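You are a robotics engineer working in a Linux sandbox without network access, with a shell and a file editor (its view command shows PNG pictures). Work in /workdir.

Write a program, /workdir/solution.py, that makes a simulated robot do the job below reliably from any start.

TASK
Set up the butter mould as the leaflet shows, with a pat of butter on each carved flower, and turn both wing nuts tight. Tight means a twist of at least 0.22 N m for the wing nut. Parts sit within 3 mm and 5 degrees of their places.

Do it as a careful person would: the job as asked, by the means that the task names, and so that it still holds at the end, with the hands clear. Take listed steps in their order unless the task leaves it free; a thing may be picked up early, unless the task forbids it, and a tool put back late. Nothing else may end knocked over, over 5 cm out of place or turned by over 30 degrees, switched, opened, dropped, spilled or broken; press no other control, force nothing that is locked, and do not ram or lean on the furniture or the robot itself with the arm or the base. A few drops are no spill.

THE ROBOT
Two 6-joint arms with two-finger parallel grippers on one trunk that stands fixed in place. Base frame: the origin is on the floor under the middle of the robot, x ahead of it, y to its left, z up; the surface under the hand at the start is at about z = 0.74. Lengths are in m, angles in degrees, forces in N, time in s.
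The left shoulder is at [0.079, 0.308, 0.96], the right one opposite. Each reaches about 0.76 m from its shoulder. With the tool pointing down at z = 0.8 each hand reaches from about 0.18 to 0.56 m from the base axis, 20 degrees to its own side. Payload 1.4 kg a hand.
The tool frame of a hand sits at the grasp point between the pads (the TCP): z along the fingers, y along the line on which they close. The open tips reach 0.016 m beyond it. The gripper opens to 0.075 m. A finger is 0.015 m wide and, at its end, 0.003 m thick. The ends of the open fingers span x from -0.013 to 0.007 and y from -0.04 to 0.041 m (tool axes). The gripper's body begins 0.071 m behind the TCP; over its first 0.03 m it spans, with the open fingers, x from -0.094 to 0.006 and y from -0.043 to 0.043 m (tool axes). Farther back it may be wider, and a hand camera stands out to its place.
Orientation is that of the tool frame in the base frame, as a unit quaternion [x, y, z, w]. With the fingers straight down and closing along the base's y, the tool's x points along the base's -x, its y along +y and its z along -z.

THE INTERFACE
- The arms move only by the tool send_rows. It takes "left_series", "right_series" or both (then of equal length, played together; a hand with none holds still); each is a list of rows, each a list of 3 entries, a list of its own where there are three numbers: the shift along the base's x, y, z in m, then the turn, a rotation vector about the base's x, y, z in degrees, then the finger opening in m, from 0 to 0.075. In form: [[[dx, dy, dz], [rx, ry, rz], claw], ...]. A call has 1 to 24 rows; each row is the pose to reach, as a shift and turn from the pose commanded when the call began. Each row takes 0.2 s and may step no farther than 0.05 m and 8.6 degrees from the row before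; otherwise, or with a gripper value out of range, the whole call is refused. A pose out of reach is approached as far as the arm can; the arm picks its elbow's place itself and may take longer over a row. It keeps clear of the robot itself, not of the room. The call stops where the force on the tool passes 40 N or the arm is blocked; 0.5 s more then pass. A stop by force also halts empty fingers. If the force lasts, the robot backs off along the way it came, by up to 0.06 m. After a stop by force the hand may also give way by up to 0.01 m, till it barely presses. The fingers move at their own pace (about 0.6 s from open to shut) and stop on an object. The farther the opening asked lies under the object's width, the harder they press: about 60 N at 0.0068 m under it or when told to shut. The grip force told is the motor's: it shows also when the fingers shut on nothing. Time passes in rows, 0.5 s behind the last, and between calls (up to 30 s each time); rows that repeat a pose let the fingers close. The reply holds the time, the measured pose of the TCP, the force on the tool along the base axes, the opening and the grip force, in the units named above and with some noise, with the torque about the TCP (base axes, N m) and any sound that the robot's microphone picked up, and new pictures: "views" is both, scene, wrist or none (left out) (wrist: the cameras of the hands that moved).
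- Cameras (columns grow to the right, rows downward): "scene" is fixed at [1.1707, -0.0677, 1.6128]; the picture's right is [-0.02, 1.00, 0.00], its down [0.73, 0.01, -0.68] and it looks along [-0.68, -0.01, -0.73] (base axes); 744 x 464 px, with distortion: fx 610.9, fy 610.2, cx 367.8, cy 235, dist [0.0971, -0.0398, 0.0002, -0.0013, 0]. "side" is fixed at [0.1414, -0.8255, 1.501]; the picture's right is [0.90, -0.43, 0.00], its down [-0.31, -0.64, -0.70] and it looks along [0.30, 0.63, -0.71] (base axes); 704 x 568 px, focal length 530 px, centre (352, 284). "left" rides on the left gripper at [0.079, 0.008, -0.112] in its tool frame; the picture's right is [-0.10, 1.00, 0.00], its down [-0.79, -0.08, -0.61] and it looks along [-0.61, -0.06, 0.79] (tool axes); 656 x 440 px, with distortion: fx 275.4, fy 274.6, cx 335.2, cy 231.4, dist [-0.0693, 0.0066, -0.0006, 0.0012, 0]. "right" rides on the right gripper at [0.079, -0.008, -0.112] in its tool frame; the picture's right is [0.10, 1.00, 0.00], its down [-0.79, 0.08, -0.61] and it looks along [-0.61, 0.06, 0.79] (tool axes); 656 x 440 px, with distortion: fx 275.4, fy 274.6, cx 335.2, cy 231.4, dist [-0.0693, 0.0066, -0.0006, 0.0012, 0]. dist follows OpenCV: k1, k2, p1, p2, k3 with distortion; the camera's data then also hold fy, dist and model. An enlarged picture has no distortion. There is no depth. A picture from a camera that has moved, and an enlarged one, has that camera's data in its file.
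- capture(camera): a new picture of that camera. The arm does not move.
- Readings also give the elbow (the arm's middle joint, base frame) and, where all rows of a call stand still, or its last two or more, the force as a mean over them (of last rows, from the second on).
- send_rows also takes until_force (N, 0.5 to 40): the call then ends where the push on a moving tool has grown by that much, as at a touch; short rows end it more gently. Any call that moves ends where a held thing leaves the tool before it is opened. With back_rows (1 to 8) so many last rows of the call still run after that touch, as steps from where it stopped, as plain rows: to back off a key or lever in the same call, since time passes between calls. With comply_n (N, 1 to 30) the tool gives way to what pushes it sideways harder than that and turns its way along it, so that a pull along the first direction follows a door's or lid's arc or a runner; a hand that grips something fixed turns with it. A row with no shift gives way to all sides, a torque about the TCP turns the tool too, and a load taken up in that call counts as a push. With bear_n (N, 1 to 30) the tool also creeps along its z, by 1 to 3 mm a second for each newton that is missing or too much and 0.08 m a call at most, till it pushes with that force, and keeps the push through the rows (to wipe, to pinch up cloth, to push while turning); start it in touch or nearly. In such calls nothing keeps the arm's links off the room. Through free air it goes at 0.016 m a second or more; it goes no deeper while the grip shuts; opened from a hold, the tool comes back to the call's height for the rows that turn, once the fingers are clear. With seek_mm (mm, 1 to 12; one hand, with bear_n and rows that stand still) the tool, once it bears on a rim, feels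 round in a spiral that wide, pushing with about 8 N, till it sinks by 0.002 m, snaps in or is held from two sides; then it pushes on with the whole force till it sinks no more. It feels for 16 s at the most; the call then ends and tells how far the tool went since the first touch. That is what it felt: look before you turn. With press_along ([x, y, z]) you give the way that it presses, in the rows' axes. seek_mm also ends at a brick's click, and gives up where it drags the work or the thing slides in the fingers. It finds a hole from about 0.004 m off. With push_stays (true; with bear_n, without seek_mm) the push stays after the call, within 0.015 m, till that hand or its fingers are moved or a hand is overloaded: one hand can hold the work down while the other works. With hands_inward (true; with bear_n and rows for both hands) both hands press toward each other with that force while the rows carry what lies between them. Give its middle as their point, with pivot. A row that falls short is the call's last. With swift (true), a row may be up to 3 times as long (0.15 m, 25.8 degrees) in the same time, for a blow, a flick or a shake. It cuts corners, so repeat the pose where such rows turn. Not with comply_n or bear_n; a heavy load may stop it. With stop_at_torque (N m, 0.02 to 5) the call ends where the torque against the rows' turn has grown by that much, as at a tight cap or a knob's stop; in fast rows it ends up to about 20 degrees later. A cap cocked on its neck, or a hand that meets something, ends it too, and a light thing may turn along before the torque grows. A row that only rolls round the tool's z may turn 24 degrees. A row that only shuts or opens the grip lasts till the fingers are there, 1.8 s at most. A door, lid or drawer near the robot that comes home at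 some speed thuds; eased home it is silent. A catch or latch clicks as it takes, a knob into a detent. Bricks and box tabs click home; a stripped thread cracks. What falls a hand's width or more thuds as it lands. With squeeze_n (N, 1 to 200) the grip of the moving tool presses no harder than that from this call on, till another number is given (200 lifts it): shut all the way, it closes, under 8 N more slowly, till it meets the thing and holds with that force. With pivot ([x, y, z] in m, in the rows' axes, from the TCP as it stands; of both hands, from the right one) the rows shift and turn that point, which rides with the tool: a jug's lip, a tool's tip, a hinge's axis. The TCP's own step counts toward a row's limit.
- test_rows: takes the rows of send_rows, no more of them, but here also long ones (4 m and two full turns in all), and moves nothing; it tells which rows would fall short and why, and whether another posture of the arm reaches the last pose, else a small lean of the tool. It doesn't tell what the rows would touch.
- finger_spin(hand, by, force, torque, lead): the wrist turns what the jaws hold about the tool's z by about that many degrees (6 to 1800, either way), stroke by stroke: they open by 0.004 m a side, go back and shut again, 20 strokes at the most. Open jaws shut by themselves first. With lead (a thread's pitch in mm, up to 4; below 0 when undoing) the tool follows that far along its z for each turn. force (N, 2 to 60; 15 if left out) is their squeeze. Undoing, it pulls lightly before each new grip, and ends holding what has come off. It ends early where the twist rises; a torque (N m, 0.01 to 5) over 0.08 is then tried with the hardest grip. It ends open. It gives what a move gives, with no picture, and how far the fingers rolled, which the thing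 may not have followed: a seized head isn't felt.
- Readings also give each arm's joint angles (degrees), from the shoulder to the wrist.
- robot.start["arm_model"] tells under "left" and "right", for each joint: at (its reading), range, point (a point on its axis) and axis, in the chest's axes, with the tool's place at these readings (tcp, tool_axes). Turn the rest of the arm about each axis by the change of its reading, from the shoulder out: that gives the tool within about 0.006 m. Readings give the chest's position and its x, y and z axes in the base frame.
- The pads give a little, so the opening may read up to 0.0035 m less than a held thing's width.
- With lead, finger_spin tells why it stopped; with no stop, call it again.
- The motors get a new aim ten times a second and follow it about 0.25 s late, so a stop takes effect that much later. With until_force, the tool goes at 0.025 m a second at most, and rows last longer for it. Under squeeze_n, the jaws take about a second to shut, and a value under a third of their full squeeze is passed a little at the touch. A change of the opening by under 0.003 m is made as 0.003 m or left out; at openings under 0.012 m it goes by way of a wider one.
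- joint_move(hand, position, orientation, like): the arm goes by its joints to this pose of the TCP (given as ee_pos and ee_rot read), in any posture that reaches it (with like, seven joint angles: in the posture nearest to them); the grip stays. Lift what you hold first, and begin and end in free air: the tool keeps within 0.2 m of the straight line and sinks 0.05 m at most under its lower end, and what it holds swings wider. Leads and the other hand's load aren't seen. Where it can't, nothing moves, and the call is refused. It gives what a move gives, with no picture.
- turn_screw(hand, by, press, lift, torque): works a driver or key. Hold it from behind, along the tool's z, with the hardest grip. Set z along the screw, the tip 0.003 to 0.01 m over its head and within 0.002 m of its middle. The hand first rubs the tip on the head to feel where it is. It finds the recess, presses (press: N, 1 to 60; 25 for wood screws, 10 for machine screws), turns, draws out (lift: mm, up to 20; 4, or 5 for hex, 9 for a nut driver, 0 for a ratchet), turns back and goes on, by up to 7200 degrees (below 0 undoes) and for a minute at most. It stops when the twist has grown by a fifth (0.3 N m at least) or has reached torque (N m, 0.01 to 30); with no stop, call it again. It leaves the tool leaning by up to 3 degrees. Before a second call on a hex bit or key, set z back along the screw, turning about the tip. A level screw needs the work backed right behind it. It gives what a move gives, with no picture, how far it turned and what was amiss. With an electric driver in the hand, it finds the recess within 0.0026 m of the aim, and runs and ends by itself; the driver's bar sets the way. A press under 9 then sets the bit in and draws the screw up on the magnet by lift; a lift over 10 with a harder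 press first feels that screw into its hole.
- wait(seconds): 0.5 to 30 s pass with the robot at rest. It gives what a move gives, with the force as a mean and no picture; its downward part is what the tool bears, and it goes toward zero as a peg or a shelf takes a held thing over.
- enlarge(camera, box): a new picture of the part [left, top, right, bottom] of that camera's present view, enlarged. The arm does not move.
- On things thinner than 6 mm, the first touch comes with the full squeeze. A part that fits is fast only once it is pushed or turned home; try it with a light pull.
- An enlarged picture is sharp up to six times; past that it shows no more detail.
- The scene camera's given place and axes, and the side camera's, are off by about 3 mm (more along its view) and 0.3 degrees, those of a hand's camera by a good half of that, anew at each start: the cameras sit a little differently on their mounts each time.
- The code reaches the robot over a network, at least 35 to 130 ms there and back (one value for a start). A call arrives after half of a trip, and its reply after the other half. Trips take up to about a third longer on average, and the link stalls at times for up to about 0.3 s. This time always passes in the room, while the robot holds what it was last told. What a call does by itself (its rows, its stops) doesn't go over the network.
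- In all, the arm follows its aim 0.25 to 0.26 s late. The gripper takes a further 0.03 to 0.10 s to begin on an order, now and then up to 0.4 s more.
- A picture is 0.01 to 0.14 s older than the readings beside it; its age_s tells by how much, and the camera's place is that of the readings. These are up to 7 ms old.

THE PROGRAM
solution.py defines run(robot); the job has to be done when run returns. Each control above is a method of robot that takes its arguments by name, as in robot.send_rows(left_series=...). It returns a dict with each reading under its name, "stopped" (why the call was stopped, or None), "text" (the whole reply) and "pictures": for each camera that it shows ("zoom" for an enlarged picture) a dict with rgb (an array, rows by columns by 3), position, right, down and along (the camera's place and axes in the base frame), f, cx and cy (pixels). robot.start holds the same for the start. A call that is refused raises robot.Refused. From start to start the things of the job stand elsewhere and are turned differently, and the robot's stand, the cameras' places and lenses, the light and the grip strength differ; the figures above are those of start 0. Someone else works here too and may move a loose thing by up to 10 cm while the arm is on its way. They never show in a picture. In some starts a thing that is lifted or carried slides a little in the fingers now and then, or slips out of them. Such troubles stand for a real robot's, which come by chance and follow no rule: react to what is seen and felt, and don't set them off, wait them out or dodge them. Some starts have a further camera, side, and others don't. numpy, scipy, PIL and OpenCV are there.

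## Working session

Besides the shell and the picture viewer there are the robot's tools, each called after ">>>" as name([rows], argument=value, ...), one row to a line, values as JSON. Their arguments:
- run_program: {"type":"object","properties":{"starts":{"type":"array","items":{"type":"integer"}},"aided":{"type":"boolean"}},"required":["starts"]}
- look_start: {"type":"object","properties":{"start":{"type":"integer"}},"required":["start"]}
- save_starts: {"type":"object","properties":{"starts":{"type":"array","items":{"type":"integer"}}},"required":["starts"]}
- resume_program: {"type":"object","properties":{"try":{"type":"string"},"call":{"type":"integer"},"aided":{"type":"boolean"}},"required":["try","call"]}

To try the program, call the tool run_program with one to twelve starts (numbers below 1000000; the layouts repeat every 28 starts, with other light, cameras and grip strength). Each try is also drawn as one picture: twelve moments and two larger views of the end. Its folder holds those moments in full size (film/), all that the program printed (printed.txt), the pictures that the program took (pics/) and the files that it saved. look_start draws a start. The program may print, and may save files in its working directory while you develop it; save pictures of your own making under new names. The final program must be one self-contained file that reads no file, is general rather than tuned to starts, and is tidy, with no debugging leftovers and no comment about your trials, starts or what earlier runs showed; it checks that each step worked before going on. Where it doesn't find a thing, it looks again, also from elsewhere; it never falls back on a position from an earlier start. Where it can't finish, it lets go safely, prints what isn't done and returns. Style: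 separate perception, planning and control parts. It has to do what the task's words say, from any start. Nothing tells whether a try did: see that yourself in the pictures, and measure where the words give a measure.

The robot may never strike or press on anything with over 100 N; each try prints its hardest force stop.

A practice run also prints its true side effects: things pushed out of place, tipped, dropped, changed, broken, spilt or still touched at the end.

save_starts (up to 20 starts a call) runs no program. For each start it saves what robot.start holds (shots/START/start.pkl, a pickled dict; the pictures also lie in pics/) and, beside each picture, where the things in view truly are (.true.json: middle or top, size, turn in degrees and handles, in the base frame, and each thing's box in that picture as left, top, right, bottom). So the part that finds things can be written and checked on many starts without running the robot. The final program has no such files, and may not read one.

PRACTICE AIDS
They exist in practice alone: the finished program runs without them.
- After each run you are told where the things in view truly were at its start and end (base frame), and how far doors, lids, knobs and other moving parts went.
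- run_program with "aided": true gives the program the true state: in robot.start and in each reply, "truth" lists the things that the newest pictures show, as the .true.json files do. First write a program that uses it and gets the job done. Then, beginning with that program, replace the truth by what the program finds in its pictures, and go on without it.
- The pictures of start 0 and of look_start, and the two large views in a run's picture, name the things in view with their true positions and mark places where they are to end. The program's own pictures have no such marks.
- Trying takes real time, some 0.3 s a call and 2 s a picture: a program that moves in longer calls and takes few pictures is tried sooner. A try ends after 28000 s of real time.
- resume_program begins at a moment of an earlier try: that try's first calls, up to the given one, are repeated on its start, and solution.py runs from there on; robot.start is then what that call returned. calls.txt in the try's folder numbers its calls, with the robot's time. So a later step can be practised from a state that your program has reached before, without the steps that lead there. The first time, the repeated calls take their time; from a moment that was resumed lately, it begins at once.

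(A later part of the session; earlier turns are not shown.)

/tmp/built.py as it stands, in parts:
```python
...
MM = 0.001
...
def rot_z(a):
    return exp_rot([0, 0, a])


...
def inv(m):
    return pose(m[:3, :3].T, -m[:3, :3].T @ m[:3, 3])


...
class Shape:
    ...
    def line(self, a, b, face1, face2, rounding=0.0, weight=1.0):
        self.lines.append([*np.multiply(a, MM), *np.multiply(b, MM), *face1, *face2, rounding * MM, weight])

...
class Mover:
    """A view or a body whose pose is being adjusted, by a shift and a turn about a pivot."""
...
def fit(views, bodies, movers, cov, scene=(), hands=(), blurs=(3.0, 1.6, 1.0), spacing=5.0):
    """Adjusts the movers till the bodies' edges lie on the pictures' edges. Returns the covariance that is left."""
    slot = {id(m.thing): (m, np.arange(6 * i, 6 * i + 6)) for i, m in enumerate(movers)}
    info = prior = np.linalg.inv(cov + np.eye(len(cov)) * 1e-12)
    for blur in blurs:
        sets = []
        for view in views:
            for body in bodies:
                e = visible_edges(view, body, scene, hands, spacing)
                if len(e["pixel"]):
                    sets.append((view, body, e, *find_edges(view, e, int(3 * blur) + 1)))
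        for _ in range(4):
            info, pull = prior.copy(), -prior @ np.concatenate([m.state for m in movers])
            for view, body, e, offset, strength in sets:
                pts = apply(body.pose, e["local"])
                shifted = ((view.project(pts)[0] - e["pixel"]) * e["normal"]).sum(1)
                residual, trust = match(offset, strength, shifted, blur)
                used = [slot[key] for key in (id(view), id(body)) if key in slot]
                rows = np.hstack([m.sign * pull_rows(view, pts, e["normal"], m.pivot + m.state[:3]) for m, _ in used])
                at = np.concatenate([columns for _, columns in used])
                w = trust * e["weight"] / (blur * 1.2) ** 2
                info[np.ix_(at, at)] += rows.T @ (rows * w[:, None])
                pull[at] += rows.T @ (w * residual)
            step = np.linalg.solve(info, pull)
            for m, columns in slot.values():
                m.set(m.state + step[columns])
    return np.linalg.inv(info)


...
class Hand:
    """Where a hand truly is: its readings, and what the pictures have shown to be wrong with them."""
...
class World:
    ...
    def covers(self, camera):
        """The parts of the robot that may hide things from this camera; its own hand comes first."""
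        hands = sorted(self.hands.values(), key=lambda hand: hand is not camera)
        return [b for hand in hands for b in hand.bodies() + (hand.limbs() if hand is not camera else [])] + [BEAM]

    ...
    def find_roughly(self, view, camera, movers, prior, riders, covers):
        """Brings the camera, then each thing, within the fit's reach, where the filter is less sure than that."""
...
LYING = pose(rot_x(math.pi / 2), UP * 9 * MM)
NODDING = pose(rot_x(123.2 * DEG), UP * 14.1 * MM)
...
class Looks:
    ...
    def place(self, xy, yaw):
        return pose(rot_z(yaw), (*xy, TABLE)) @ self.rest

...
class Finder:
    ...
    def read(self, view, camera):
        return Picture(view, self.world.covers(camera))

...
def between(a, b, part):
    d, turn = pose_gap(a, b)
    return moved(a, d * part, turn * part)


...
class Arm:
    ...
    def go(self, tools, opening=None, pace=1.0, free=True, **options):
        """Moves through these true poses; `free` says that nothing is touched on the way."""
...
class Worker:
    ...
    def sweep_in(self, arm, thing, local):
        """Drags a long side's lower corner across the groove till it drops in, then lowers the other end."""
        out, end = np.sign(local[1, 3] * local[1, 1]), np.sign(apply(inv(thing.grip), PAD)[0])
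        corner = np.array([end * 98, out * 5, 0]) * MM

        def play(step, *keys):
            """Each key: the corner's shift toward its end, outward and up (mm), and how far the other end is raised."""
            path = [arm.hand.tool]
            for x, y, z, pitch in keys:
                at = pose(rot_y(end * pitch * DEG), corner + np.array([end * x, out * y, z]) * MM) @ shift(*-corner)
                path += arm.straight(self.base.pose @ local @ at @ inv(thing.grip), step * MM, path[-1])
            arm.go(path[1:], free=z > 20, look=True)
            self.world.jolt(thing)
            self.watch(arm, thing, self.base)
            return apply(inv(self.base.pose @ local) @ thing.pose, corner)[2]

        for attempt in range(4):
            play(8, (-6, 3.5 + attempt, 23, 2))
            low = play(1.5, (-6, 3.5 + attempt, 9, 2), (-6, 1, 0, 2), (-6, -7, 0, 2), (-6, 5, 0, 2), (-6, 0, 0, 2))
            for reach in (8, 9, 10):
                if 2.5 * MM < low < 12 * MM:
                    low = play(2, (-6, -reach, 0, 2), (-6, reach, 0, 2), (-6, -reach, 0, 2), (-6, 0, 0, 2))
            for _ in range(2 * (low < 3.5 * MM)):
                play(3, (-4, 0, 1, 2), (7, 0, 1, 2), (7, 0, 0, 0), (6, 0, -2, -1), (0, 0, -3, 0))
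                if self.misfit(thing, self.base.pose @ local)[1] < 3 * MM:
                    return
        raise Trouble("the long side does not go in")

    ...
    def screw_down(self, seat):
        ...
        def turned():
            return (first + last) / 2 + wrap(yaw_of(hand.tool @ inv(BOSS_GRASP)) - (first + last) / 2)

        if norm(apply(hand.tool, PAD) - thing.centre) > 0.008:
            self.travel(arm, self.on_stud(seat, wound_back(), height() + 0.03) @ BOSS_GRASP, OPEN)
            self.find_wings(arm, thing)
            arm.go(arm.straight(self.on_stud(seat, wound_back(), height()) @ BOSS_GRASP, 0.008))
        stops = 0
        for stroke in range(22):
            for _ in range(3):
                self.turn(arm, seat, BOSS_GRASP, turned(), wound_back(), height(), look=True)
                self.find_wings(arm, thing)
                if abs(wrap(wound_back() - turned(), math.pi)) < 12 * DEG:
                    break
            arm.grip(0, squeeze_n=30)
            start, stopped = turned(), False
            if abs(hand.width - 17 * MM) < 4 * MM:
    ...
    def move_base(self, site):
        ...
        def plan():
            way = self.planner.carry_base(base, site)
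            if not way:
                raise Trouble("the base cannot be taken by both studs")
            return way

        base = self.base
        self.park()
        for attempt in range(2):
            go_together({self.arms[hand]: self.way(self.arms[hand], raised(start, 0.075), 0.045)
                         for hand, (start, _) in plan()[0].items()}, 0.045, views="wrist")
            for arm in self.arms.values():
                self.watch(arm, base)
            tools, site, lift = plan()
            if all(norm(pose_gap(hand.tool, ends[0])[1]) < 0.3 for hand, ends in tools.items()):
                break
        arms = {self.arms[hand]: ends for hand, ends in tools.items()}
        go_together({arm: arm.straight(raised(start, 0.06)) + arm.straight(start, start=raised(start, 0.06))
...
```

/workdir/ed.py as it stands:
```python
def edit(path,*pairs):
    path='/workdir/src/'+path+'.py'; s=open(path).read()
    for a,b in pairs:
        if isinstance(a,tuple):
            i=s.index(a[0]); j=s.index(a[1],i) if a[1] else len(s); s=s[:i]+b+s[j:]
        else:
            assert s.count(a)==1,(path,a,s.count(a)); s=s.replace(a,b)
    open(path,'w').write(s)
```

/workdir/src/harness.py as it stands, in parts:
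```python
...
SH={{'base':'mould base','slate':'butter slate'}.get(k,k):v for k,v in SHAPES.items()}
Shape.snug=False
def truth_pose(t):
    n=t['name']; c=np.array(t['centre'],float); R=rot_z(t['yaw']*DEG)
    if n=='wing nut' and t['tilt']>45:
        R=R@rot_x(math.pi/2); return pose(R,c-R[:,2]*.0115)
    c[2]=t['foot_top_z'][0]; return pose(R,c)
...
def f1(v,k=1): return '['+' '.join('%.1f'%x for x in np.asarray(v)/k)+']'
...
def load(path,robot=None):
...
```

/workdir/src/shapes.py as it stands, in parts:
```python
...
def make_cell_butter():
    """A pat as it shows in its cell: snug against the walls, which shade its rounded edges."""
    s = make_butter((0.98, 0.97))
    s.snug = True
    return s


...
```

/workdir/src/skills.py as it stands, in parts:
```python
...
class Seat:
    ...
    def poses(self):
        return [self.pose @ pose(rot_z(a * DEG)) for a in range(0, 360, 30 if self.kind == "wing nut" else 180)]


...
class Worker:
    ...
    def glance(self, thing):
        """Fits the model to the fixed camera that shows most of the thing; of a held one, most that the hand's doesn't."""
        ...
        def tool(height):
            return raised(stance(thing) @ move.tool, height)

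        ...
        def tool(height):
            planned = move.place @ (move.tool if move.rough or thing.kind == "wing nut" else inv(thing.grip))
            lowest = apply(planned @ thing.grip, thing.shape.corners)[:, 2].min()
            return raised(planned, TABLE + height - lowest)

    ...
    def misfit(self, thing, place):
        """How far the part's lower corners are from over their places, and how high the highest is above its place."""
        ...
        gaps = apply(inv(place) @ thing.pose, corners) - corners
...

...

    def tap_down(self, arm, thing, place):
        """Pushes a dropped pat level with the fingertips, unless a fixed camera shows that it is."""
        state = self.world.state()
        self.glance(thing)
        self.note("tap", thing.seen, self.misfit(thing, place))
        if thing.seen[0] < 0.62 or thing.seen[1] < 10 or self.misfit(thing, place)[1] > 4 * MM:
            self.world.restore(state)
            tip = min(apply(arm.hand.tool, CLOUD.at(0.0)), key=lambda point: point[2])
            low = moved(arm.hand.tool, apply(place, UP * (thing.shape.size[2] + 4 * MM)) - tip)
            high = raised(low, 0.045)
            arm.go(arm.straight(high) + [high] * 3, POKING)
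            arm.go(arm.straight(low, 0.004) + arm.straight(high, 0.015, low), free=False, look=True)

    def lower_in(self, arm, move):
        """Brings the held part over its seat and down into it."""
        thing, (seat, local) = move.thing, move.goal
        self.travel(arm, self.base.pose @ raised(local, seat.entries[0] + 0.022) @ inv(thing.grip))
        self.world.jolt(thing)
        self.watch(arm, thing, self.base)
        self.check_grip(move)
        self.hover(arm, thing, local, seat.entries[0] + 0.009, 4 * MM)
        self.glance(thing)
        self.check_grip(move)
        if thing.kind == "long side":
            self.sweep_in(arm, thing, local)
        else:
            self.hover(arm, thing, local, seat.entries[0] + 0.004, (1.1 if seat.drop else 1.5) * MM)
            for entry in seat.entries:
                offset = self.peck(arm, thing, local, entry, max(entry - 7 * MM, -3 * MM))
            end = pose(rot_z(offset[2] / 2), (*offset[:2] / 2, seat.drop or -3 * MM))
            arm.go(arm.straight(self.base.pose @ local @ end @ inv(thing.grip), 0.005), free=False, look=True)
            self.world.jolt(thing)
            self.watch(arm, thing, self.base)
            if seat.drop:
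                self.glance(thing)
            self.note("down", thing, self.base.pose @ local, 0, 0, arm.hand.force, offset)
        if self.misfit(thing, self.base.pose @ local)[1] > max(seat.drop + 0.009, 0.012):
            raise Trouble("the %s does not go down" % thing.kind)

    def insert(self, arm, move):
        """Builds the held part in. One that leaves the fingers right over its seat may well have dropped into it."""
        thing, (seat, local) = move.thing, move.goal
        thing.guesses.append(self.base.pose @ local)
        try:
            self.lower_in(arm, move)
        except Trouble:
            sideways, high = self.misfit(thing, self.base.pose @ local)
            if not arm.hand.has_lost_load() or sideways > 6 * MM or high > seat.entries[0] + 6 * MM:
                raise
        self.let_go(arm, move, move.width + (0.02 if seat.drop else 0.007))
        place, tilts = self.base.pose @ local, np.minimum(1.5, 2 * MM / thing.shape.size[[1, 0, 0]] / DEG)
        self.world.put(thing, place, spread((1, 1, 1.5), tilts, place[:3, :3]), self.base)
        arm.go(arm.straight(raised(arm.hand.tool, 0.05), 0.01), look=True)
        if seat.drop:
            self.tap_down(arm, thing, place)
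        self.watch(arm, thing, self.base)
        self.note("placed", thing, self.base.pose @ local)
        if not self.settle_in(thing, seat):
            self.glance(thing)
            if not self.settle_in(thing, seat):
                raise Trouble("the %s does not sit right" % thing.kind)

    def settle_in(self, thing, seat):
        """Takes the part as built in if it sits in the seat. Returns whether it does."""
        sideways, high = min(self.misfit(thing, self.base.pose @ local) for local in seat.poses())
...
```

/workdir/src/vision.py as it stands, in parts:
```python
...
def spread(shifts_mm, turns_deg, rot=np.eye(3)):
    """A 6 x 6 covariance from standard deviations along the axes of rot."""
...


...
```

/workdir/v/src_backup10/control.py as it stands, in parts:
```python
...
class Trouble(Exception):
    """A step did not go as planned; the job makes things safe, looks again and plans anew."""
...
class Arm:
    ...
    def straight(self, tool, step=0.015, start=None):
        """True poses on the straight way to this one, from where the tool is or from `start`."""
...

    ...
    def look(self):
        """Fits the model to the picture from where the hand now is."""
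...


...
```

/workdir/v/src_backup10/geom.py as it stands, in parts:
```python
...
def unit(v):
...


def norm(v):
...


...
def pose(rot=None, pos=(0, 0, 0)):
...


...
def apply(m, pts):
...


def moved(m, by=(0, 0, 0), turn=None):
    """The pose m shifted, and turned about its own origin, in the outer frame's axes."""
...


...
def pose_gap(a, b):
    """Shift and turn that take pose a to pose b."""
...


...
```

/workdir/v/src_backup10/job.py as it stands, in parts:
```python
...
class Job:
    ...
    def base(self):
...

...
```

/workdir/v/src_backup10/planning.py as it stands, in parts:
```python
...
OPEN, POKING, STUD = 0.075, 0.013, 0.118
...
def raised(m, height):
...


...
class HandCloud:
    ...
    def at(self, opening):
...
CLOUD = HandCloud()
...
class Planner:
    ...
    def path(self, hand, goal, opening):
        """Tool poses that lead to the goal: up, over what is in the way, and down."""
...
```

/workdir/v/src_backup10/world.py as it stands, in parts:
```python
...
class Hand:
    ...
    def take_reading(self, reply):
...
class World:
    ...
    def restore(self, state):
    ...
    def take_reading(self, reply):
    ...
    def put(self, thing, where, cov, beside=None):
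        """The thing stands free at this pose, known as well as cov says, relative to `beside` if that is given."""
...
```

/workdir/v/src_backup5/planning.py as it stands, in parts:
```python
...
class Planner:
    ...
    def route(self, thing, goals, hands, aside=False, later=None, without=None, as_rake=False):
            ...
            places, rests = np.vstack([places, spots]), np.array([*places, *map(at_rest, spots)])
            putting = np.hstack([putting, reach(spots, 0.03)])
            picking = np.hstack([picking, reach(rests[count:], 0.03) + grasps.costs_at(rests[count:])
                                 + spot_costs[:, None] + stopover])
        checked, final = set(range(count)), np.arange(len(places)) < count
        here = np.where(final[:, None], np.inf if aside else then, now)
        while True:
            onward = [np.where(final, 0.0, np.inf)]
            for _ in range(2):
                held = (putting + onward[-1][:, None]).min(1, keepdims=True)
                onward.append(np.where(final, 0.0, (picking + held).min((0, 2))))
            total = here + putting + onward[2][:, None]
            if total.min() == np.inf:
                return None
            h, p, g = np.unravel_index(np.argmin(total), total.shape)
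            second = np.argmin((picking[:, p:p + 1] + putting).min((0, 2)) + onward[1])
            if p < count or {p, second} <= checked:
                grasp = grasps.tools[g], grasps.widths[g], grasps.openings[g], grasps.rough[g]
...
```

```bash
cd /workdir; python - <<'E'
from ed import edit
edit('skills',
(("    def tap_down(self","    def lower_in(self"),'''    def fingertips_at(self, arm, point):
        """The tool's pose, turned as it is, with the ends of the nearly shut fingers down in a cell at this point."""
        cloud = apply(arm.hand.tool, CLOUD.at(POKING))
        ends = cloud[cloud[:, 2] < cloud[:, 2].min() + 8 * MM]
        return moved(arm.hand.tool, point - [*(ends.min(0) + ends.max(0))[:2] / 2, ends[:, 2].min()])

    def stroke(self, arm, low, drag):
        """Brings the fingertips down to this pose, draws them along, and lifts them."""
        high, end = raised(low, 0.045), moved(low, drag)
        arm.go(arm.straight(high) + [high] * 3, POKING)
        arm.go(arm.straight(low, 0.004) + arm.straight(end, 0.001, low) + arm.straight(raised(end, 0.006), 0.002, end)
               + arm.straight(high, 0.015, raised(end, 0.006)), free=False, look=True)

    def tap_down(self, arm, thing, place):
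        """Pushes a dropped pat level with the fingertips, unless a fixed camera shows that it is."""
        state = self.world.state()
        self.glance(thing)
        self.note("tap", thing.seen, self.misfit(thing, place))
        if thing.seen[0] < 0.62 or thing.seen[1] < 10 or self.misfit(thing, place)[1] > 4 * MM:
            self.world.restore(state)
            self.stroke(arm, self.fingertips_at(arm, apply(place, UP * (thing.shape.size[2] + 4 * MM))), np.zeros(3))

    def centre_pat(self, arm, thing, local):
        """Draws a pat that has bounced into a corner of its cell back to the middle, with the fingertips resting on it."""
        for press in (2, 2.5, 3, 3.5):
            self.world.put(thing, self.base.pose @ local, spread((2, 2, 0.2), (0.3, 0.3, 1.5)), self.base)
            thing.shape = make_cell_butter()
            arm.look()
            self.glance(thing)
            back = ((self.base.pose @ local)[:3, 3] - thing.pose[:3, 3]) * [1, 1, 0]
            self.note("placed", thing, self.base.pose @ local)
            if norm(back) < 1.9 * MM:
                return
            self.stroke(arm, self.fingertips_at(arm, apply(thing.pose, UP * (thing.shape.size[2] - press * MM))), back * 1.2)

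'''),
("""                raise Trouble("the %s does not sit right" % thing.kind)
""","""                raise Trouble("the %s does not sit right" % thing.kind)
        if seat.drop:
            self.centre_pat(arm, thing, local)
"""))
E
sed -n '/^class Cloud/,/^CLOUD/p' src/planning.py; ls runs/076_start72/ck | tr '\n' ' '
cat > solution.py <<'E'
import sys; sys.path.insert(0,'/workdir/src')
from harness import *
import harness
def run(robot):
    job=load('/workdir/runs/076_start72/ck/222.pkl',robot); w=job.worker; job.world.take_reading(robot.start)
    arm=w.arms[job.move.hand]; seats=job.steps[3]
    def tr(tag):
        T=w.link.truth; b=[t for t in T if t['name']=='mould base']
        print(tag,[(t['centre'],t['yaw']) for t in T if t['name']=='butter pat'],[(t['centre'],t['yaw']) for t in b],'F',arm.hand.force)
    old=w.note
    def note(what,*a):
        if what=='placed': m=inv(a[1])@a[0].pose; tr('est %s %.2f'%(f1(m[:3,3],MM),a[0].seen[0]))
    w.note=note
    for seat in seats[::-1]:
        t=seat.thing; local=min(seat.poses(),key=lambda l:norm(pose_gap(w.base.pose@l,t.pose)[1]))
        if seat is seats[0]:
            arm.go(arm.straight(raised(w.fingertips_at(arm,apply(t.pose,UP*.028)),.05)),look=True)
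        w.centre_pat(arm,t,local); print('---')
    arm.go(arm.straight(raised(arm.hand.tool,.05)))
E
```

```text
012.pkl 025.pkl 038.pkl 050.pkl 061.pkl 076.pkl 091.pkl 109.pkl 123.pkl 138.pkl 155.pkl 170.pkl 190.pkl 195.pkl 198.pkl 222.pkl 241.pkl 254.pkl 278.pkl 279.pkl 295.pkl 311.pkl 314.pkl 319.pkl 337.pkl 416.pkl 436.pkl 516.pkl 
```

```bash
cd /workdir; grep -n "CLOUD" src/planning.py | head -3; grep -n "class .*Cloud" -A28 src/planning.py; grep -n "^FINGERS\|^PALM\|def make_finger" -A8 src/shapes.py | head -40
```

```text
54:CLOUD = HandCloud()
71:            body = apply(tool, CLOUD.body) - UP * SHAPES[kind].size[2] / 2
171:        pts = CLOUD.at(openings) @ tools[:, :3, :3].transpose(0, 2, 1) + tools[:, None, :3, 3]
33:class HandCloud:
34-    """Points on the gripper and its camera, in the tool frame."""
35-
36-    def __init__(self):
37-        back = np.insert(np.vstack([TIP / MM, FINGER_BACK[5:]]), 1, 0, axis=1)
38-        thick = np.interp(-back[:, 2], -FINGER_FRONT[:, 2], FINGER_FRONT[:, 1])
39-        lines = (back, back + np.outer(thick, [0, 1, 0]), FINGER_FRONT, FINGER_FRONT * [1, 0, 1])
40-        finger = np.vstack([dots(line, 4)[dots(line, 4)[:, 2] > -4] for line in lines] + [dots(line, 10) for line in lines])
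41-        camera = apply(pose(rot_y(-37.6 * DEG), (79, 0, -112)), box_dots((-11, 11), (-20, 20), (-22, 0), 12))
42-        body = np.vstack([box_dots((-94, 7), (-50, 50), (-105, -58), 15), box_dots((-74, -14), (-30, 30), (-190, -105), 22),
43-                          camera, dots([(-14, 0, -120), (74, 0, -120)], 12)])
44-        self.points = np.vstack([finger * [1, -1, 1], finger, body]) * MM
45-        self.side = np.outer(np.repeat([-0.5, 0.5, 0], [len(finger), len(finger), len(body)]), [0, 1, 0])
46-        self.tip = self.points[:, 2] > -5 * MM
47-        self.body = body * MM
48-        self.hull = self.at(OPEN)[ConvexHull(self.at(OPEN)).vertices]
49-
50-    def at(self, opening):
51-        return self.points + self.side * np.asarray(opening)[..., None, None]
52-
53-
54-CLOUD = HandCloud()
55-
56-
57-def pinch(x, y, low, heading, lean):
58-    """The tool pose with the pads over (x, y) and the lowest point of the fingers at the height `low`."""
59-    rot = tool_rot(heading, lean)
60-    pad = rot @ PAD
61-    return pose(rot, (x - pad[0], y - pad[1], low + (TIP @ [math.sin(lean), math.cos(lean)]).max()))
191:def make_finger(way):
192-    s = Shape("finger", (0, 0, 0))
193-    back = [(x, 0, z) for x, z in FINGER_BACK]
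194-    front = [(x, way * y, z) for x, y, z in FINGER_FRONT]
195-    for a, b in zip(back[:7], back[1:]):
196-        s.line(a, b, (0, -way, 0), (-0.7, 0, 0.7))
197-    for a, b in zip(front[:6], front[1:]):
198-        s.line(a, b, (1, 0, 0), (0, way, 0))
199-    s.line((5, 0, 16), (5, way * 2, 16), (1, 0, 0), (0, 0, 1), weight=3)
--
224:FINGERS = (make_finger(-1), make_finger(1))
225:PALM, BRACKET, MOULD, FULL_RACK = make_palm(), make_bracket(), make_mould(), make_full_rack()
226-
```

>>> resume_program(try="076_start72", call=222, aided=true)

```text
start 72: the program ran to its end; ended at 602 s after 27 calls; force stops 0; side effects: none; picture: runs/077_start72/film.png
truly, at the start (base frame, m): mould base middle [0.508, -0.057, 0.8], turned -90.0 degrees; long side middle [0.412, 0.336, 0.776], turned -4.0 degrees; long side middle [0.408, 0.286, 0.776], turned -4.0 degrees; cross board middle [0.405, 0.236, 0.773], turned -4.0 degrees; cross board middle [0.402, 0.186, 0.773], turned -4.0 degrees; cross board middle [0.399, 0.136, 0.773], turned -4.0 degrees; carved plate middle [0.531, 0.169, 0.746], turned -93.0 degrees; butter pat middle [0.395, -0.291, 0.762], turned 1.0 degrees; pressing block middle [0.611, 0.272, 0.756], turned 173.0 degrees; carved plate middle [0.586, -0.368, 0.746], turned -133.0 degrees; butter pat middle [0.396, -0.377, 0.762], turned 1.0 degrees; pressing block middle [0.757, -0.416, 0.756], turned -59.0 degrees; press bar middle [0.288, -0.326, 0.747], turned -85.0 degrees; wing nut middle [0.373, -0.046, 0.749], turned 178.0 degrees; wing nut middle [0.327, 0.012, 0.749], turned 35.0 degrees; butter slate middle [0.396, -0.334, 0.744], turned -89.0 degrees
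truly, at the end (base frame, m): mould base middle [0.389, -0.057, 0.8], turned -88.0 degrees; long side middle [0.417, -0.057, 0.786], turned -88.0 degrees; long side middle [0.359, -0.059, 0.786], turned -88.0 degrees; cross board middle [0.388, -0.058, 0.789], turned 2.0 degrees; cross board middle [0.386, 0.02, 0.789], turned 2.0 degrees; cross board middle [0.39, -0.136, 0.789], turned 2.0 degrees; carved plate middle [0.39, -0.097, 0.77], turned -88.0 degrees; butter pat middle [0.389, -0.02, 0.79], turned 91.0 degrees; pressing block middle [0.611, 0.272, 0.756], turned 173.0 degrees; carved plate middle [0.388, -0.019, 0.77], turned -88.0 degrees; butter pat middle [0.391, -0.098, 0.79], turned 92.0 degrees; pressing block middle [0.757, -0.416, 0.756], turned -59.0 degrees; press bar middle [0.288, -0.326, 0.747], turned -85.0 degrees; wing nut middle [0.502, -0.477, 0.751], turned 81.0 degrees; wing nut middle [0.305, 0.181, 0.751], turned 59.0 degrees; butter slate middle [0.396, -0.334, 0.744], turned -89.0 degrees
est [-2.0 -1.1 -0.2] 0.99 [([0.389, -0.021, 0.79], 92.0), ([0.391, -0.099, 0.79], 91.0)] [([0.389, -0.057, 0.8], -88.0)] F [ 0.1 -0.1 -1.4]
est [-2.0 -1.2 -0.1] 0.99 [([0.389, -0.021, 0.79], 92.0), ([0.391, -0.099, 0.79], 91.0)] [([0.389, -0.057, 0.8], -88.0)] F [-0.4  0.3 -0.3]
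est [-1.9 -1.1 -0.2] 0.99 [([0.389, -0.021, 0.79], 92.0), ([0.391, -0.099, 0.79], 91.0)] [([0.389, -0.057, 0.8], -88.0)] F [-0.9 -0.3  0. ]
est [-1.5 -1.2 -0.1] 0.99 [([0.389, -0.02, 0.79], 91.0), ([0.391, -0.099, 0.79], 91.0)] [([0.389, -0.057, 0.8], -88.0)] F [ 0.7  1.1 -0.1]
---
est [-2.3 -1.3 -0.2] 1.00 [([0.389, -0.02, 0.79], 91.0), ([0.391, -0.099, 0.79], 91.0)] [([0.389, -0.057, 0.8], -88.0)] F [ 1.  -0.1  0.3]
est [-2.3 -1.2 -0.2] 1.00 [([0.389, -0.02, 0.79], 91.0), ([0.391, -0.099, 0.79], 91.0)] [([0.389, -0.057, 0.8], -88.0)] F [-1.1  0.7 -0.7]
est [-2.2 -1.2 -0.2] 1.00 [([0.389, -0.02, 0.79], 91.0), ([0.391, -0.099, 0.79], 92.0)] [([0.389, -0.057, 0.8], -88.0)] F [ 0.3  0.  -1.2]
est [-1.8 -1.2 -0.2] 1.00 [([0.389, -0.02, 0.79], 91.0), ([0.391, -0.099, 0.79], 92.0)] [([0.389, -0.057, 0.8], -88.0)] F [-0.6  0.2 -0.5]
---
```

```bash
cd /workdir; cat > solution.py <<'E'
import sys; sys.path.insert(0,'/workdir/src')
from harness import *
import harness
def run(robot):
    job=load('/workdir/runs/076_start72/ck/222.pkl',robot); w=job.worker; job.world.take_reading(robot.start)
    arm=w.arms[job.move.hand]; seats=job.steps[3]; hand=arm.hand
    seat=seats[1]; t=seat.thing; local=min(seat.poses(),key=lambda l:norm(pose_gap(w.base.pose@l,t.pose)[1]))
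    w.world.put(t,w.base.pose@local,spread((2,2,.2),(.3,.3,1.5)),w.base); t.shape=make_cell_butter(); arm.look()
    back=((w.base.pose@local)[:3,3]-t.pose[:3,3])*[1,1,0]; print('back',f1(back,MM))
    top=w.fingertips_at(arm,apply(t.pose,UP*.028))
    def tr(tag):
        T=w.link.truth
        print(tag,'tool',f1(hand.tool[:3,3]-top[:3,3],MM),'F',hand.force,[(t['centre'],t['yaw']) for t in T if t['name']=='butter pat'][0])
    high=raised(top,.03); arm.go(arm.straight(high)+[high]*3,POKING,look=True); arm.look()
    top=w.fingertips_at(arm,apply(t.pose,UP*.028))
    for h in (4,2,0,-1,-2,-3,-4):
        arm.go([raised(top,h*MM)]*3,free=False); tr('h %d'%h)
    for s in (1,2,3,4,5,6):
        arm.go([moved(raised(top,-4*MM),unit(back)*s*MM)]*3,free=False); tr('s %d'%s)
    arm.go(arm.straight(raised(hand.tool,.04),.003),free=False,look=True); tr('up')
    w.world.put(t,w.base.pose@local,spread((2,2,.2),(.3,.3,1.5)),w.base); t.shape=make_cell_butter(); arm.look()
    print('back',f1(((w.base.pose@local)[:3,3]-t.pose[:3,3]),MM))
E
```

```text
(no output)
```

>>> resume_program(try="076_start72", call=222, aided=true)

```text
start 72: the program ran to its end; ended at 560 s after 16 calls; force stops 0; side effects: none; picture: runs/078_start72/film.png
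truly, at the start (base frame, m): mould base middle [0.508, -0.057, 0.8], turned -90.0 degrees; long side middle [0.412, 0.336, 0.776], turned -4.0 degrees; long side middle [0.408, 0.286, 0.776], turned -4.0 degrees; cross board middle [0.405, 0.236, 0.773], turned -4.0 degrees; cross board middle [0.402, 0.186, 0.773], turned -4.0 degrees; cross board middle [0.399, 0.136, 0.773], turned -4.0 degrees; carved plate middle [0.531, 0.169, 0.746], turned -93.0 degrees; butter pat middle [0.395, -0.291, 0.762], turned 1.0 degrees; pressing block middle [0.611, 0.272, 0.756], turned 173.0 degrees; carved plate middle [0.586, -0.368, 0.746], turned -133.0 degrees; butter pat middle [0.396, -0.377, 0.762], turned 1.0 degrees; pressing block middle [0.757, -0.416, 0.756], turned -59.0 degrees; press bar middle [0.288, -0.326, 0.747], turned -85.0 degrees; wing nut middle [0.373, -0.046, 0.749], turned 178.0 degrees; wing nut middle [0.327, 0.012, 0.749], turned 35.0 degrees; butter slate middle [0.396, -0.334, 0.744], turned -89.0 degrees
truly, at the end (base frame, m): mould base middle [0.389, -0.057, 0.8], turned -88.0 degrees; long side middle [0.417, -0.057, 0.786], turned -88.0 degrees; long side middle [0.359, -0.059, 0.786], turned -88.0 degrees; cross board middle [0.388, -0.058, 0.789], turned 2.0 degrees; cross board middle [0.386, 0.02, 0.789], turned 2.0 degrees; cross board middle [0.39, -0.136, 0.789], turned 2.0 degrees; butter pat middle [0.389, -0.018, 0.79], turned 91.0 degrees; pressing block middle [0.611, 0.272, 0.756], turned 173.0 degrees; butter pat middle [0.391, -0.099, 0.79], turned 91.0 degrees; pressing block middle [0.757, -0.416, 0.756], turned -59.0 degrees; press bar middle [0.288, -0.326, 0.747], turned -85.0 degrees; wing nut middle [0.502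, -0.477, 0.751], turned 81.0 degrees; wing nut middle [0.305, 0.181, 0.751], turned 59.0 degrees; board stand middle [0.405, 0.236, 0.75], turned -94.0 degrees; butter slate middle [0.396, -0.334, 0.744], turned -89.0 degrees; leaflet middle [0.727, -0.087, 0.873], turned -82.0 degrees
back [-1.1 2.0 0.0]
h 4 tool [0.7 -1.4 3.1] F [-1.   0.   0.4] ([0.389, -0.021, 0.79], 92.0)
h 2 tool [0.7 -0.6 1.9] F [0.7 0.1 0.8] ([0.389, -0.021, 0.79], 92.0)
h 0 tool [0.7 -0.1 0.6] F [-0.2 -0.6  0.6] ([0.389, -0.021, 0.79], 92.0)
h -1 tool [0.5 -0.2 0.2] F [ 0.8 -0.2  1.2] ([0.389, -0.021, 0.79], 92.0)
h -2 tool [0.6 -0.1 -0.2] F [1.7 0.2 0.6] ([0.389, -0.021, 0.79], 92.0)
h -3 tool [0.5 -0.1 -0.3] F [0.7 0.9 0.8] ([0.389, -0.021, 0.79], 92.0)
h -4 tool [0.6 -0.1 -0.5] F [ 0.2 -0.9  2.2] ([0.389, -0.021, 0.79], 92.0)
s 1 tool [0.2 0.3 -0.7] F [-0.2 -0.6  1.5] ([0.389, -0.021, 0.79], 92.0)
s 2 tool [0.1 0.8 -0.4] F [ 0.  -1.   0.6] ([0.389, -0.021, 0.79], 92.0)
s 3 tool [0.6 2.5 -0.1] F [ 0.5 -0.5  1.3] ([0.389, -0.019, 0.79], 92.0)
s 4 tool [0.5 2.6 -0.5] F [-0.2 -1.   3.2] ([0.389, -0.019, 0.79], 92.0)
s 5 tool [0.4 3.0 -0.3] F [-0.8 -1.1  0.9] ([0.389, -0.019, 0.79], 91.0)
s 6 tool [0.4 4.6 -0.1] F [-0.8 -1.6  1.7] ([0.389, -0.018, 0.79], 91.0)
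up tool [0.4 3.6 39.8] F [-0.1 -0.3 -0.5] ([0.389, -0.018, 0.79], 91.0)
back [-1.3 -0.8 0.1]
```

```bash
cd /workdir; python - <<'E'
from ed import edit
edit('skills',
("        for press in (2, 2.5, 3, 3.5):\n","        for attempt in range(5):\n"),
("""            if norm(back) < 1.9 * MM:
                return
            self.stroke(arm, self.fingertips_at(arm, apply(thing.pose, UP * (thing.shape.size[2] - press * MM))), back * 1.2)
""","""            if norm(back) < 1.9 * MM or attempt == 4:
                return
            low = self.fingertips_at(arm, apply(thing.pose, UP * (thing.shape.size[2] - (4 + attempt / 3) * MM)))
            self.stroke(arm, low, back + unit(back) * 2 * MM)
"""))
E
cat > solution.py <<'E'
import sys; sys.path.insert(0,'/workdir/src')
from harness import *
import harness
def run(robot):
    job=load('/workdir/runs/076_start72/ck/222.pkl',robot); w=job.worker; job.world.take_reading(robot.start)
    arm=w.arms[job.move.hand]; seats=job.steps[3]
    def note(what,*a):
        if what=='placed':
            m=inv(a[1])@a[0].pose; t=min((t for t in w.link.truth if t['name']=='butter pat'),key=lambda t:norm(np.array(t['centre'])-a[0].centre))
            print('est %s %.2f'%(f1(m[:2,3],MM),a[0].seen[0]),t['centre'],t['yaw'])
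    w.note=note
    for seat in seats[::-1]:
        t=seat.thing; local=min(seat.poses(),key=lambda l:norm(pose_gap(w.base.pose@l,t.pose)[1]))
        if seat is seats[0]:
            arm.go(arm.straight(raised(w.fingertips_at(arm,apply(t.pose,UP*.028)),.05)),look=True)
        w.centre_pat(arm,t,local); print('---')
        for d in ((1,1),(-1,1),(-1,-1)) if seat is seats[1] else ((1,-1),(1,1)):
            w.stroke(arm,w.fingertips_at(arm,apply(t.pose,UP*.023)),np.array([*d,0])*7*MM)
            w.centre_pat(arm,t,local); print('---')
    arm.go(arm.straight(raised(arm.hand.tool,.05)))
E
```

```text
(no output)
```

>>> resume_program(try="076_start72", call=222, aided=true)

```text
start 72: the program ran to its end; ended at 659 s after 53 calls; force stops 0; side effects: none; picture: runs/079_start72/film.png
truly, at the start (base frame, m): mould base middle [0.508, -0.057, 0.8], turned -90.0 degrees; long side middle [0.412, 0.336, 0.776], turned -4.0 degrees; long side middle [0.408, 0.286, 0.776], turned -4.0 degrees; cross board middle [0.405, 0.236, 0.773], turned -4.0 degrees; cross board middle [0.402, 0.186, 0.773], turned -4.0 degrees; cross board middle [0.399, 0.136, 0.773], turned -4.0 degrees; carved plate middle [0.531, 0.169, 0.746], turned -93.0 degrees; butter pat middle [0.395, -0.291, 0.762], turned 1.0 degrees; pressing block middle [0.611, 0.272, 0.756], turned 173.0 degrees; carved plate middle [0.586, -0.368, 0.746], turned -133.0 degrees; butter pat middle [0.396, -0.377, 0.762], turned 1.0 degrees; pressing block middle [0.757, -0.416, 0.756], turned -59.0 degrees; press bar middle [0.288, -0.326, 0.747], turned -85.0 degrees; wing nut middle [0.373, -0.046, 0.749], turned 178.0 degrees; wing nut middle [0.327, 0.012, 0.749],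 turned 35.0 degrees; butter slate middle [0.396, -0.334, 0.744], turned -89.0 degrees
truly, at the end (base frame, m): mould base middle [0.389, -0.057, 0.8], turned -88.0 degrees; long side middle [0.418, -0.057, 0.786], turned -88.0 degrees; long side middle [0.359, -0.058, 0.786], turned -88.0 degrees; cross board middle [0.389, -0.058, 0.789], turned 2.0 degrees; cross board middle [0.387, 0.021, 0.789], turned 1.0 degrees; cross board middle [0.391, -0.136, 0.789], turned 1.0 degrees; butter pat middle [0.387, -0.018, 0.79], turned 91.0 degrees; pressing block middle [0.611, 0.272, 0.756], turned 173.0 degrees; butter pat middle [0.392, -0.095, 0.79], turned 92.0 degrees; pressing block middle [0.757, -0.416, 0.756], turned -59.0 degrees; press bar middle [0.288, -0.326, 0.747], turned -85.0 degrees; wing nut middle [0.502, -0.477, 0.751], turned 81.0 degrees; wing nut middle [0.305, 0.181, 0.751], turned 59.0 degrees; butter slate middle [0.396, -0.334, 0.744], turned -89.0 degrees; leaflet middle [0.727, -0.087, 0.873], turned -82.0 degrees; board stand middle [0.405, 0.236, 0.75], turned -94.0 degrees
est [-2.0 -1.1] 0.99 [0.389, -0.021, 0.79] 92.0
est [-1.1 -1.2] 0.99 [0.389, -0.02, 0.79] 91.0
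---
est [-0.6 -1.7] 0.99 [0.39, -0.018, 0.79] 91.0
---
est [1.4 -1.5] 0.95 [0.389, -0.016, 0.79] 91.0
est [1.4 -1.4] 0.96 [0.389, -0.016, 0.79] 91.0
est [1.4 -1.4] 0.97 [0.389, -0.016, 0.79] 91.0
est [1.4 -1.3] 0.95 [0.389, -0.016, 0.79] 91.0
est [1.3 -1.4] 0.95 [0.389, -0.016, 0.79] 91.0
---
est [-0.9 0.5] 0.93 [0.387, -0.018, 0.79] 91.0
---
est [-2.3 -1.3] 1.00 [0.391, -0.099, 0.79] 91.0
est [-1.2 -1.3] 0.97 [0.392, -0.098, 0.79] 91.0
---
est [-1.9 -1.7] 1.00 [0.392, -0.098, 0.79] 92.0
est [-1.8 -1.6] 1.00 [0.392, -0.097, 0.79] 92.0
est [0.3 -1.3] 0.98 [0.392, -0.096, 0.79] 91.0
---
est [0.2 -1.9] 0.93 [0.392, -0.095, 0.79] 92.0
---
```

```bash
cd /workdir; python - <<'E'
from ed import edit
edit('skills',
("self.stroke(arm, low, back + unit(back) * 2 * MM)","self.brush(arm, low, back + unit(back) * (3 + 2 * attempt) * MM)"),
("    def stroke(self, arm, low, drag):","    def brush(self, arm, low, drag):"),
("            self.stroke(arm, self.fingertips_at(","            self.brush(arm, self.fingertips_at("),
("arm.straight(end, 0.001, low)","arm.straight(end, 0.0012, low)"))
E
head -c 900 runs/074_start61/calls.txt; echo; ls runs/074_start61/pics | head -8; cat runs/074_start61/printed.txt; cat build.py; python build.py v/built.py; python lint.py v/built.py; awk 'length>130' v/built.py | cut -c1-200; wc v/built.py
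```

```text
1 2.3 s send_rows
2 5.0 s send_rows
3 5.1 s capture
4 12.5 s send_rows
5 18.8 s send_rows
6 23.7 s send_rows
7 27.2 s send_rows
8 32.0 s send_rows
9 40.2 s send_rows
10 46.4 s send_rows
11 50.0 s send_rows
12 58.0 s capture
13 63.0 s send_rows
14 64.6 s send_rows
15 66.2 s send_rows
16 67.4 s send_rows
17 68.6 s send_rows
18 70.5 s send_rows
19 72.1 s send_rows
20 77.9 s send_rows
21 78.7 s send_rows
22 80.7 s send_rows
23 81.8 s send_rows
24 83.6 s send_rows
25 88.7 s send_rows
26 92.1 s send_rows
27 93.7 s send_rows
28 95.4 s send_rows
29 96.7 s send_rows
30 98.7 s send_rows
31 100.2 s send_rows
32 105.9 s send_rows
33 106.9 s send_rows
34 108.9 s send_rows
35 110.1 s send_rows
36 111.8 s send_rows
37 118.2 s send_rows
38 119.7 s send_rows
39 121.2 s send_rows
40 123.0 s send_rows
41 124.1 s send_rows
42 125.0 s send_rows
43 126.0 s send_rows
44 127.3 s send_rows
45 129.3 s send_rows
4
000_left.json
000_left.png
000_right.json
000_right.png
000_scene.json
000_scene.png
000_side.json
000_side.png
Trouble: the part has left the fingers
Giving up: a press bar cannot be found
Not done: press bar, wing nut, wing nut
"""Joins src/*.py into one self-contained solution.py."""
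import re,sys
parts=[]; imports=[]
for name in "geom kin shapes vision world finding planning control skills job".split():
    s=open(f'/workdir/src/{name}.py').read()
    s=re.sub(r'^from \w+ import \*\n','',s,flags=re.M)
    imports+=re.findall(r'^(?:import|from) .*$',s,flags=re.M)
    s=re.sub(r'^(?:import|from) .*\n','',s,flags=re.M)
    s=re.sub(r'^ *self\.(worker\.)?note\(.*\n','',s,flags=re.M)
    s=s.replace('    def note(self, *words):\n        pass\n\n','')
    parts.append(s.strip('\n'))
std=sorted(i for i in set(imports) if i.split()[1] in("contextlib","functools","itertools","math"))
rest=sorted((i for i in set(imports) if i not in std),key=lambda i:(i.startswith('from'),i))
head=open('/workdir/src/head.txt').read()
open(sys.argv[1] if len(sys.argv)>1 else '/workdir/solution.py','w').write(head+'\n'.join(std)+'\n\n'+'\n'.join(rest)+'\n\n'+'\n\n\n'.join(parts)+'\n')
unused local front in make_leaflet
unused local low in make_leaflet
unused local angle in edge_maps
unused local pool in edge_maps
unused local disc in edge_maps
unused local k in genexpr
unused local masses in weight_torques
unused local given in find_roughly
unused local pts in stencils
unused local kin in spot
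unused local count in floor
unused local spares_part in __init__
unused local face_down in plate_grasps
unused local rests in spots
unused local tools in reach
unused local gap in lying_on
unused local upright in carry_base
unused local hand in carry_base
unused local way in carry_base
unused local part in genexpr
unused local aimed in aims
unused local first in go_together
unused local ahead in swing
unused local length in swing
unused local attempt in start_nut
unused local stroke in screw_down
unused local attempt in move_base
unused local tool in move_base
unused local way in move_base
unused local astray in route
unused local seats in build
unused globals {'run', 'Grasps', 'tones'}
never read ['force']
never set ['capture', 'enlarge', 'equations', 'send_rows', 'start', 'vertices', 'x']
long lines [317, 325, 1039, 1349, 2411, 2508]
RACK_SLOTS = [("long side" if x < 0 else "cross board", pose(rot_z(math.pi / 2), (x * MM, 0, 8 * MM))) for x in range(-100, 101, 50)]
            s.line(*apply(place, line[:6].reshape(2, 3)) / MM, *line[6:12].reshape(2, 3) @ place[:3, :3].T, line[12] / MM, line[13])
            self.find_roughly(view, camera, movers, prior, [Mover(b, pivot) for b in covers[:3 * isinstance(camera, Hand)]], covers)
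              ("wing nut", "brass glint", 2.5, [(np.eye(4), (4, 11), 12, 1), (LYING, (7.5, 10.5), 18, 2), (NODDING, (6, 12), 18, 2),
            grip, cov = between(planned, inv(hand.tool) @ thing.pose, 0.5), spread(3, (3, 3, 12), planned[:3, :3] @ thing.pose[:3, :3].T)
        arm.go(arm.straight(start, 0.006) + arm.straight(end, 0.005, start) + arm.straight(raised(end, 0.05), 0.01, end), free=False)
  3054  19187 157004 v/built.py
```

```bash
cd /workdir; grep -n "tones\|\.force\|Grasps" src/{geom,kin,shapes,vision,world,finding,planning,control,skills,job}.py | cut -c1-170; grep -n -A1 '"wing nut", "brass glint"' src/finding.py; cat src/head.txt
```

```text
src/world.py:77:        self.force = np.array(reply[self.name + "_force"])
src/finding.py:104:        self.view, self.covers, self.tones = view, covers, {}
src/finding.py:117:        """For each pixel, from 0 to 1, how well it matches one of these tones."""
src/finding.py:118:        for name in set(names) - set(self.tones):
src/finding.py:121:            self.tones[name] = np.clip(1 - beyond.max(2), 0, 1)
src/finding.py:122:        return np.max([self.tones[name] for name in names], axis=0)
src/finding.py:146:    """How a thing that rests in a certain way is recognised: by its tones at some heights (mm) and by its edges."""
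src/finding.py:150:        self.layers = [(height * MM, tones.split()) for height, tones in layers]
src/finding.py:151:        self.tones = sorted({tone for _, tones in self.layers for tone in tones})
src/finding.py:171:        """The best few poses, this high over the table, at which the thing's tones fill its shape and stop round it."""
src/finding.py:173:        laid = [picture.lay_out((picture.likeness(tones) - 0.5) * free, grid, level + height) for height, tones in self.layers]
src/finding.py:213:        """Whether there are edges on its outline, its tones within and the mat without."""
src/finding.py:222:        inner = view.colours(pixel - normal * 2.5, picture.likeness(self.tones)).mean()
src/finding.py:236:STRAYS = [Looks(SHAPES[kind], [(height, tones) for height in heights], turns, rest, period * math.pi, cell)
src/finding.py:237:          for kind, tones, cell, ways in (
src/finding.py:332:            tones = "brown cream tan yellow orange" if parts[1:] else "brown"
src/finding.py:333:            ways = [Looks(joined(thing.kind, thing.shape.size, parts), [(3, tones), (22, tones)], 48, period=2 * math.pi, cell=4)]
src/finding.py:334:        kin = {looks.shape.name for looks in STRAYS if looks.tones == ways[0].tones} | {"leaflet"}
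src/planning.py:64:class Grasps:
src/planning.py:89:    """Grasps on a pair of faces. Each side is a heading (degrees), a width and places along the faces (mm), with costs."""
src/planning.py:144:GRASPS = {kind: Grasps(kind, **groups) for kind, groups in {
src/skills.py:409:            self.note("down", thing, self.base.pose @ local, entry, depth, arm.hand.force, offset)
src/skills.py:432:            self.note("down", thing, self.base.pose @ local, 0, z * MM, arm.hand.force, np.zeros(3))
src/skills.py:511:            self.note("down", thing, self.base.pose @ local, 0, 0, arm.hand.force, offset)
src/skills.py:582:            self.note("pull", (hand.tool[2, 3] - low[2, 3]) / MM, hand.force)
244:              ("wing nut", "brass glint", 2.5, [(np.eye(4), (4, 11), 12, 1), (LYING, (7.5, 10.5), 18, 2), (NODDING, (6, 12), 18, 2),
245-                                                *((LYING @ pose(rot_z(a * DEG)), (6, 12), 18, 2) for a in (-20, 20))]))
"""Sets up the butter mould as its leaflet shows and turns both wing nuts tight.

Perception fits edge models of the parts to the pictures and keeps them, with the errors of the arms and cameras, in
one Kalman filter. Planning chooses grasps, stopovers and paths from that model. Control moves the arms by true poses
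and checks each step by eye and by feel. The job follows the leaflet and plans anew after any trouble.
"""
```

```bash
cd /workdir; python - <<'E'
from ed import edit
import re
edit('world',
("""        self.force = np.array(reply[self.name + "_force"])
""",""),
("""            self.find_roughly(view, camera, movers, prior, [Mover(b, pivot) for b in covers[:3 * isinstance(camera, Hand)]], covers)
""","""            riders = [Mover(b, pivot) for b in covers[:3 * isinstance(camera, Hand)]]
            self.find_roughly(view, camera, movers, prior, riders, covers)
"""))
edit('skills',
("""            grip, cov = between(planned, inv(hand.tool) @ thing.pose, 0.5), spread(3, (3, 3, 12), planned[:3, :3] @ thing.pose[:3, :3].T)
""","""            grip = between(planned, inv(hand.tool) @ thing.pose, 0.5)
            cov = spread(3, (3, 3, 12), planned[:3, :3] @ thing.pose[:3, :3].T)
"""),
("""        arm.go(arm.straight(start, 0.006) + arm.straight(end, 0.005, start) + arm.straight(raised(end, 0.05), 0.01, end), free=False)
""","""        way = arm.straight(start, 0.006) + arm.straight(end, 0.005, start) + arm.straight(raised(end, 0.05), 0.01, end)
        arm.go(way, free=False)
"""),
("""        for attempt in range(4):
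            first, last""","""        for _ in range(4):
            first, last"""),
("        for stroke in range(22):","        for _ in range(22):"),
("""        for attempt in range(2):
            go_together""","""        for _ in range(2):
            go_together"""))
edit('finding',
("""[(np.eye(4), (4, 11), 12, 1), (LYING, (7.5, 10.5), 18, 2), (NODDING, (6, 12), 18, 2),
""","""[(np.eye(4), (4, 11), 12, 1), (LYING, (7.5, 10.5), 18, 2),
                                                (NODDING, (6, 12), 18, 2),
"""))
edit('shapes',
("""RACK_SLOTS = [("long side" if x < 0 else "cross board", pose(rot_z(math.pi / 2), (x * MM, 0, 8 * MM))) for x in range(-100, 101, 50)]
""","""RACK_SLOTS = [("long side" if x < 0 else "cross board", pose(rot_z(math.pi / 2), (x * MM, 0, 8 * MM)))
              for x in range(-100, 101, 50)]
"""),
("""            s.line(*apply(place, line[:6].reshape(2, 3)) / MM, *line[6:12].reshape(2, 3) @ place[:3, :3].T, line[12] / MM, line[13])
""","""            ends, faces = line[:12].reshape(2, 2, 3)
            s.line(*apply(place, ends) / MM, *faces @ place[:3, :3].T, line[12] / MM, line[13])
"""))
s=open('src/harness.py').read()
s=s.replace("Shape.snug=False\n","""Shape.snug=False
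_tr=Hand.take_reading
def _take(s,r): _tr(s,r); s.force=np.array(r[s.name+'_force'])
Hand.take_reading=_take
""")
open('src/harness.py','w').write(s)
E
python build.py v/built.py; python lint.py v/built.py | tail -4; python - <<'E'
import sys; sys.path.insert(0,'/workdir/v'); import built; print('ok')
E
python replay.py runs/076_start58 216 232 | tail -5; cp dev_solution.py solution.py
```

```text
unused globals {'tones', 'Grasps', 'run'}
never read []
never set ['capture', 'enlarge', 'equations', 'send_rows', 'start', 'vertices', 'x']
long lines []
ok
Trouble: end
Trouble: end
Trouble: end
Trouble: end
Trouble: end
Traceback (most recent call last):
  File "/workdir/replay.py", line 27, in <module>
    if __name__=='__main__': replay(sys.argv[1],int(sys.argv[2]),int(sys.argv[3]))
                             ~~~~~~^^^^^^^^^^^^^^^^^^^^^^^^^^^^^^^^^^^^^^^^^^^^^^^
  File "/workdir/replay.py", line 24, in replay
    try: job.work()
         ~~~~~~~~^^
  File "/workdir/src/job.py", line 182, in work
    raise Stuck("too many tries have failed")
skills.Stuck: too many tries have failed
```

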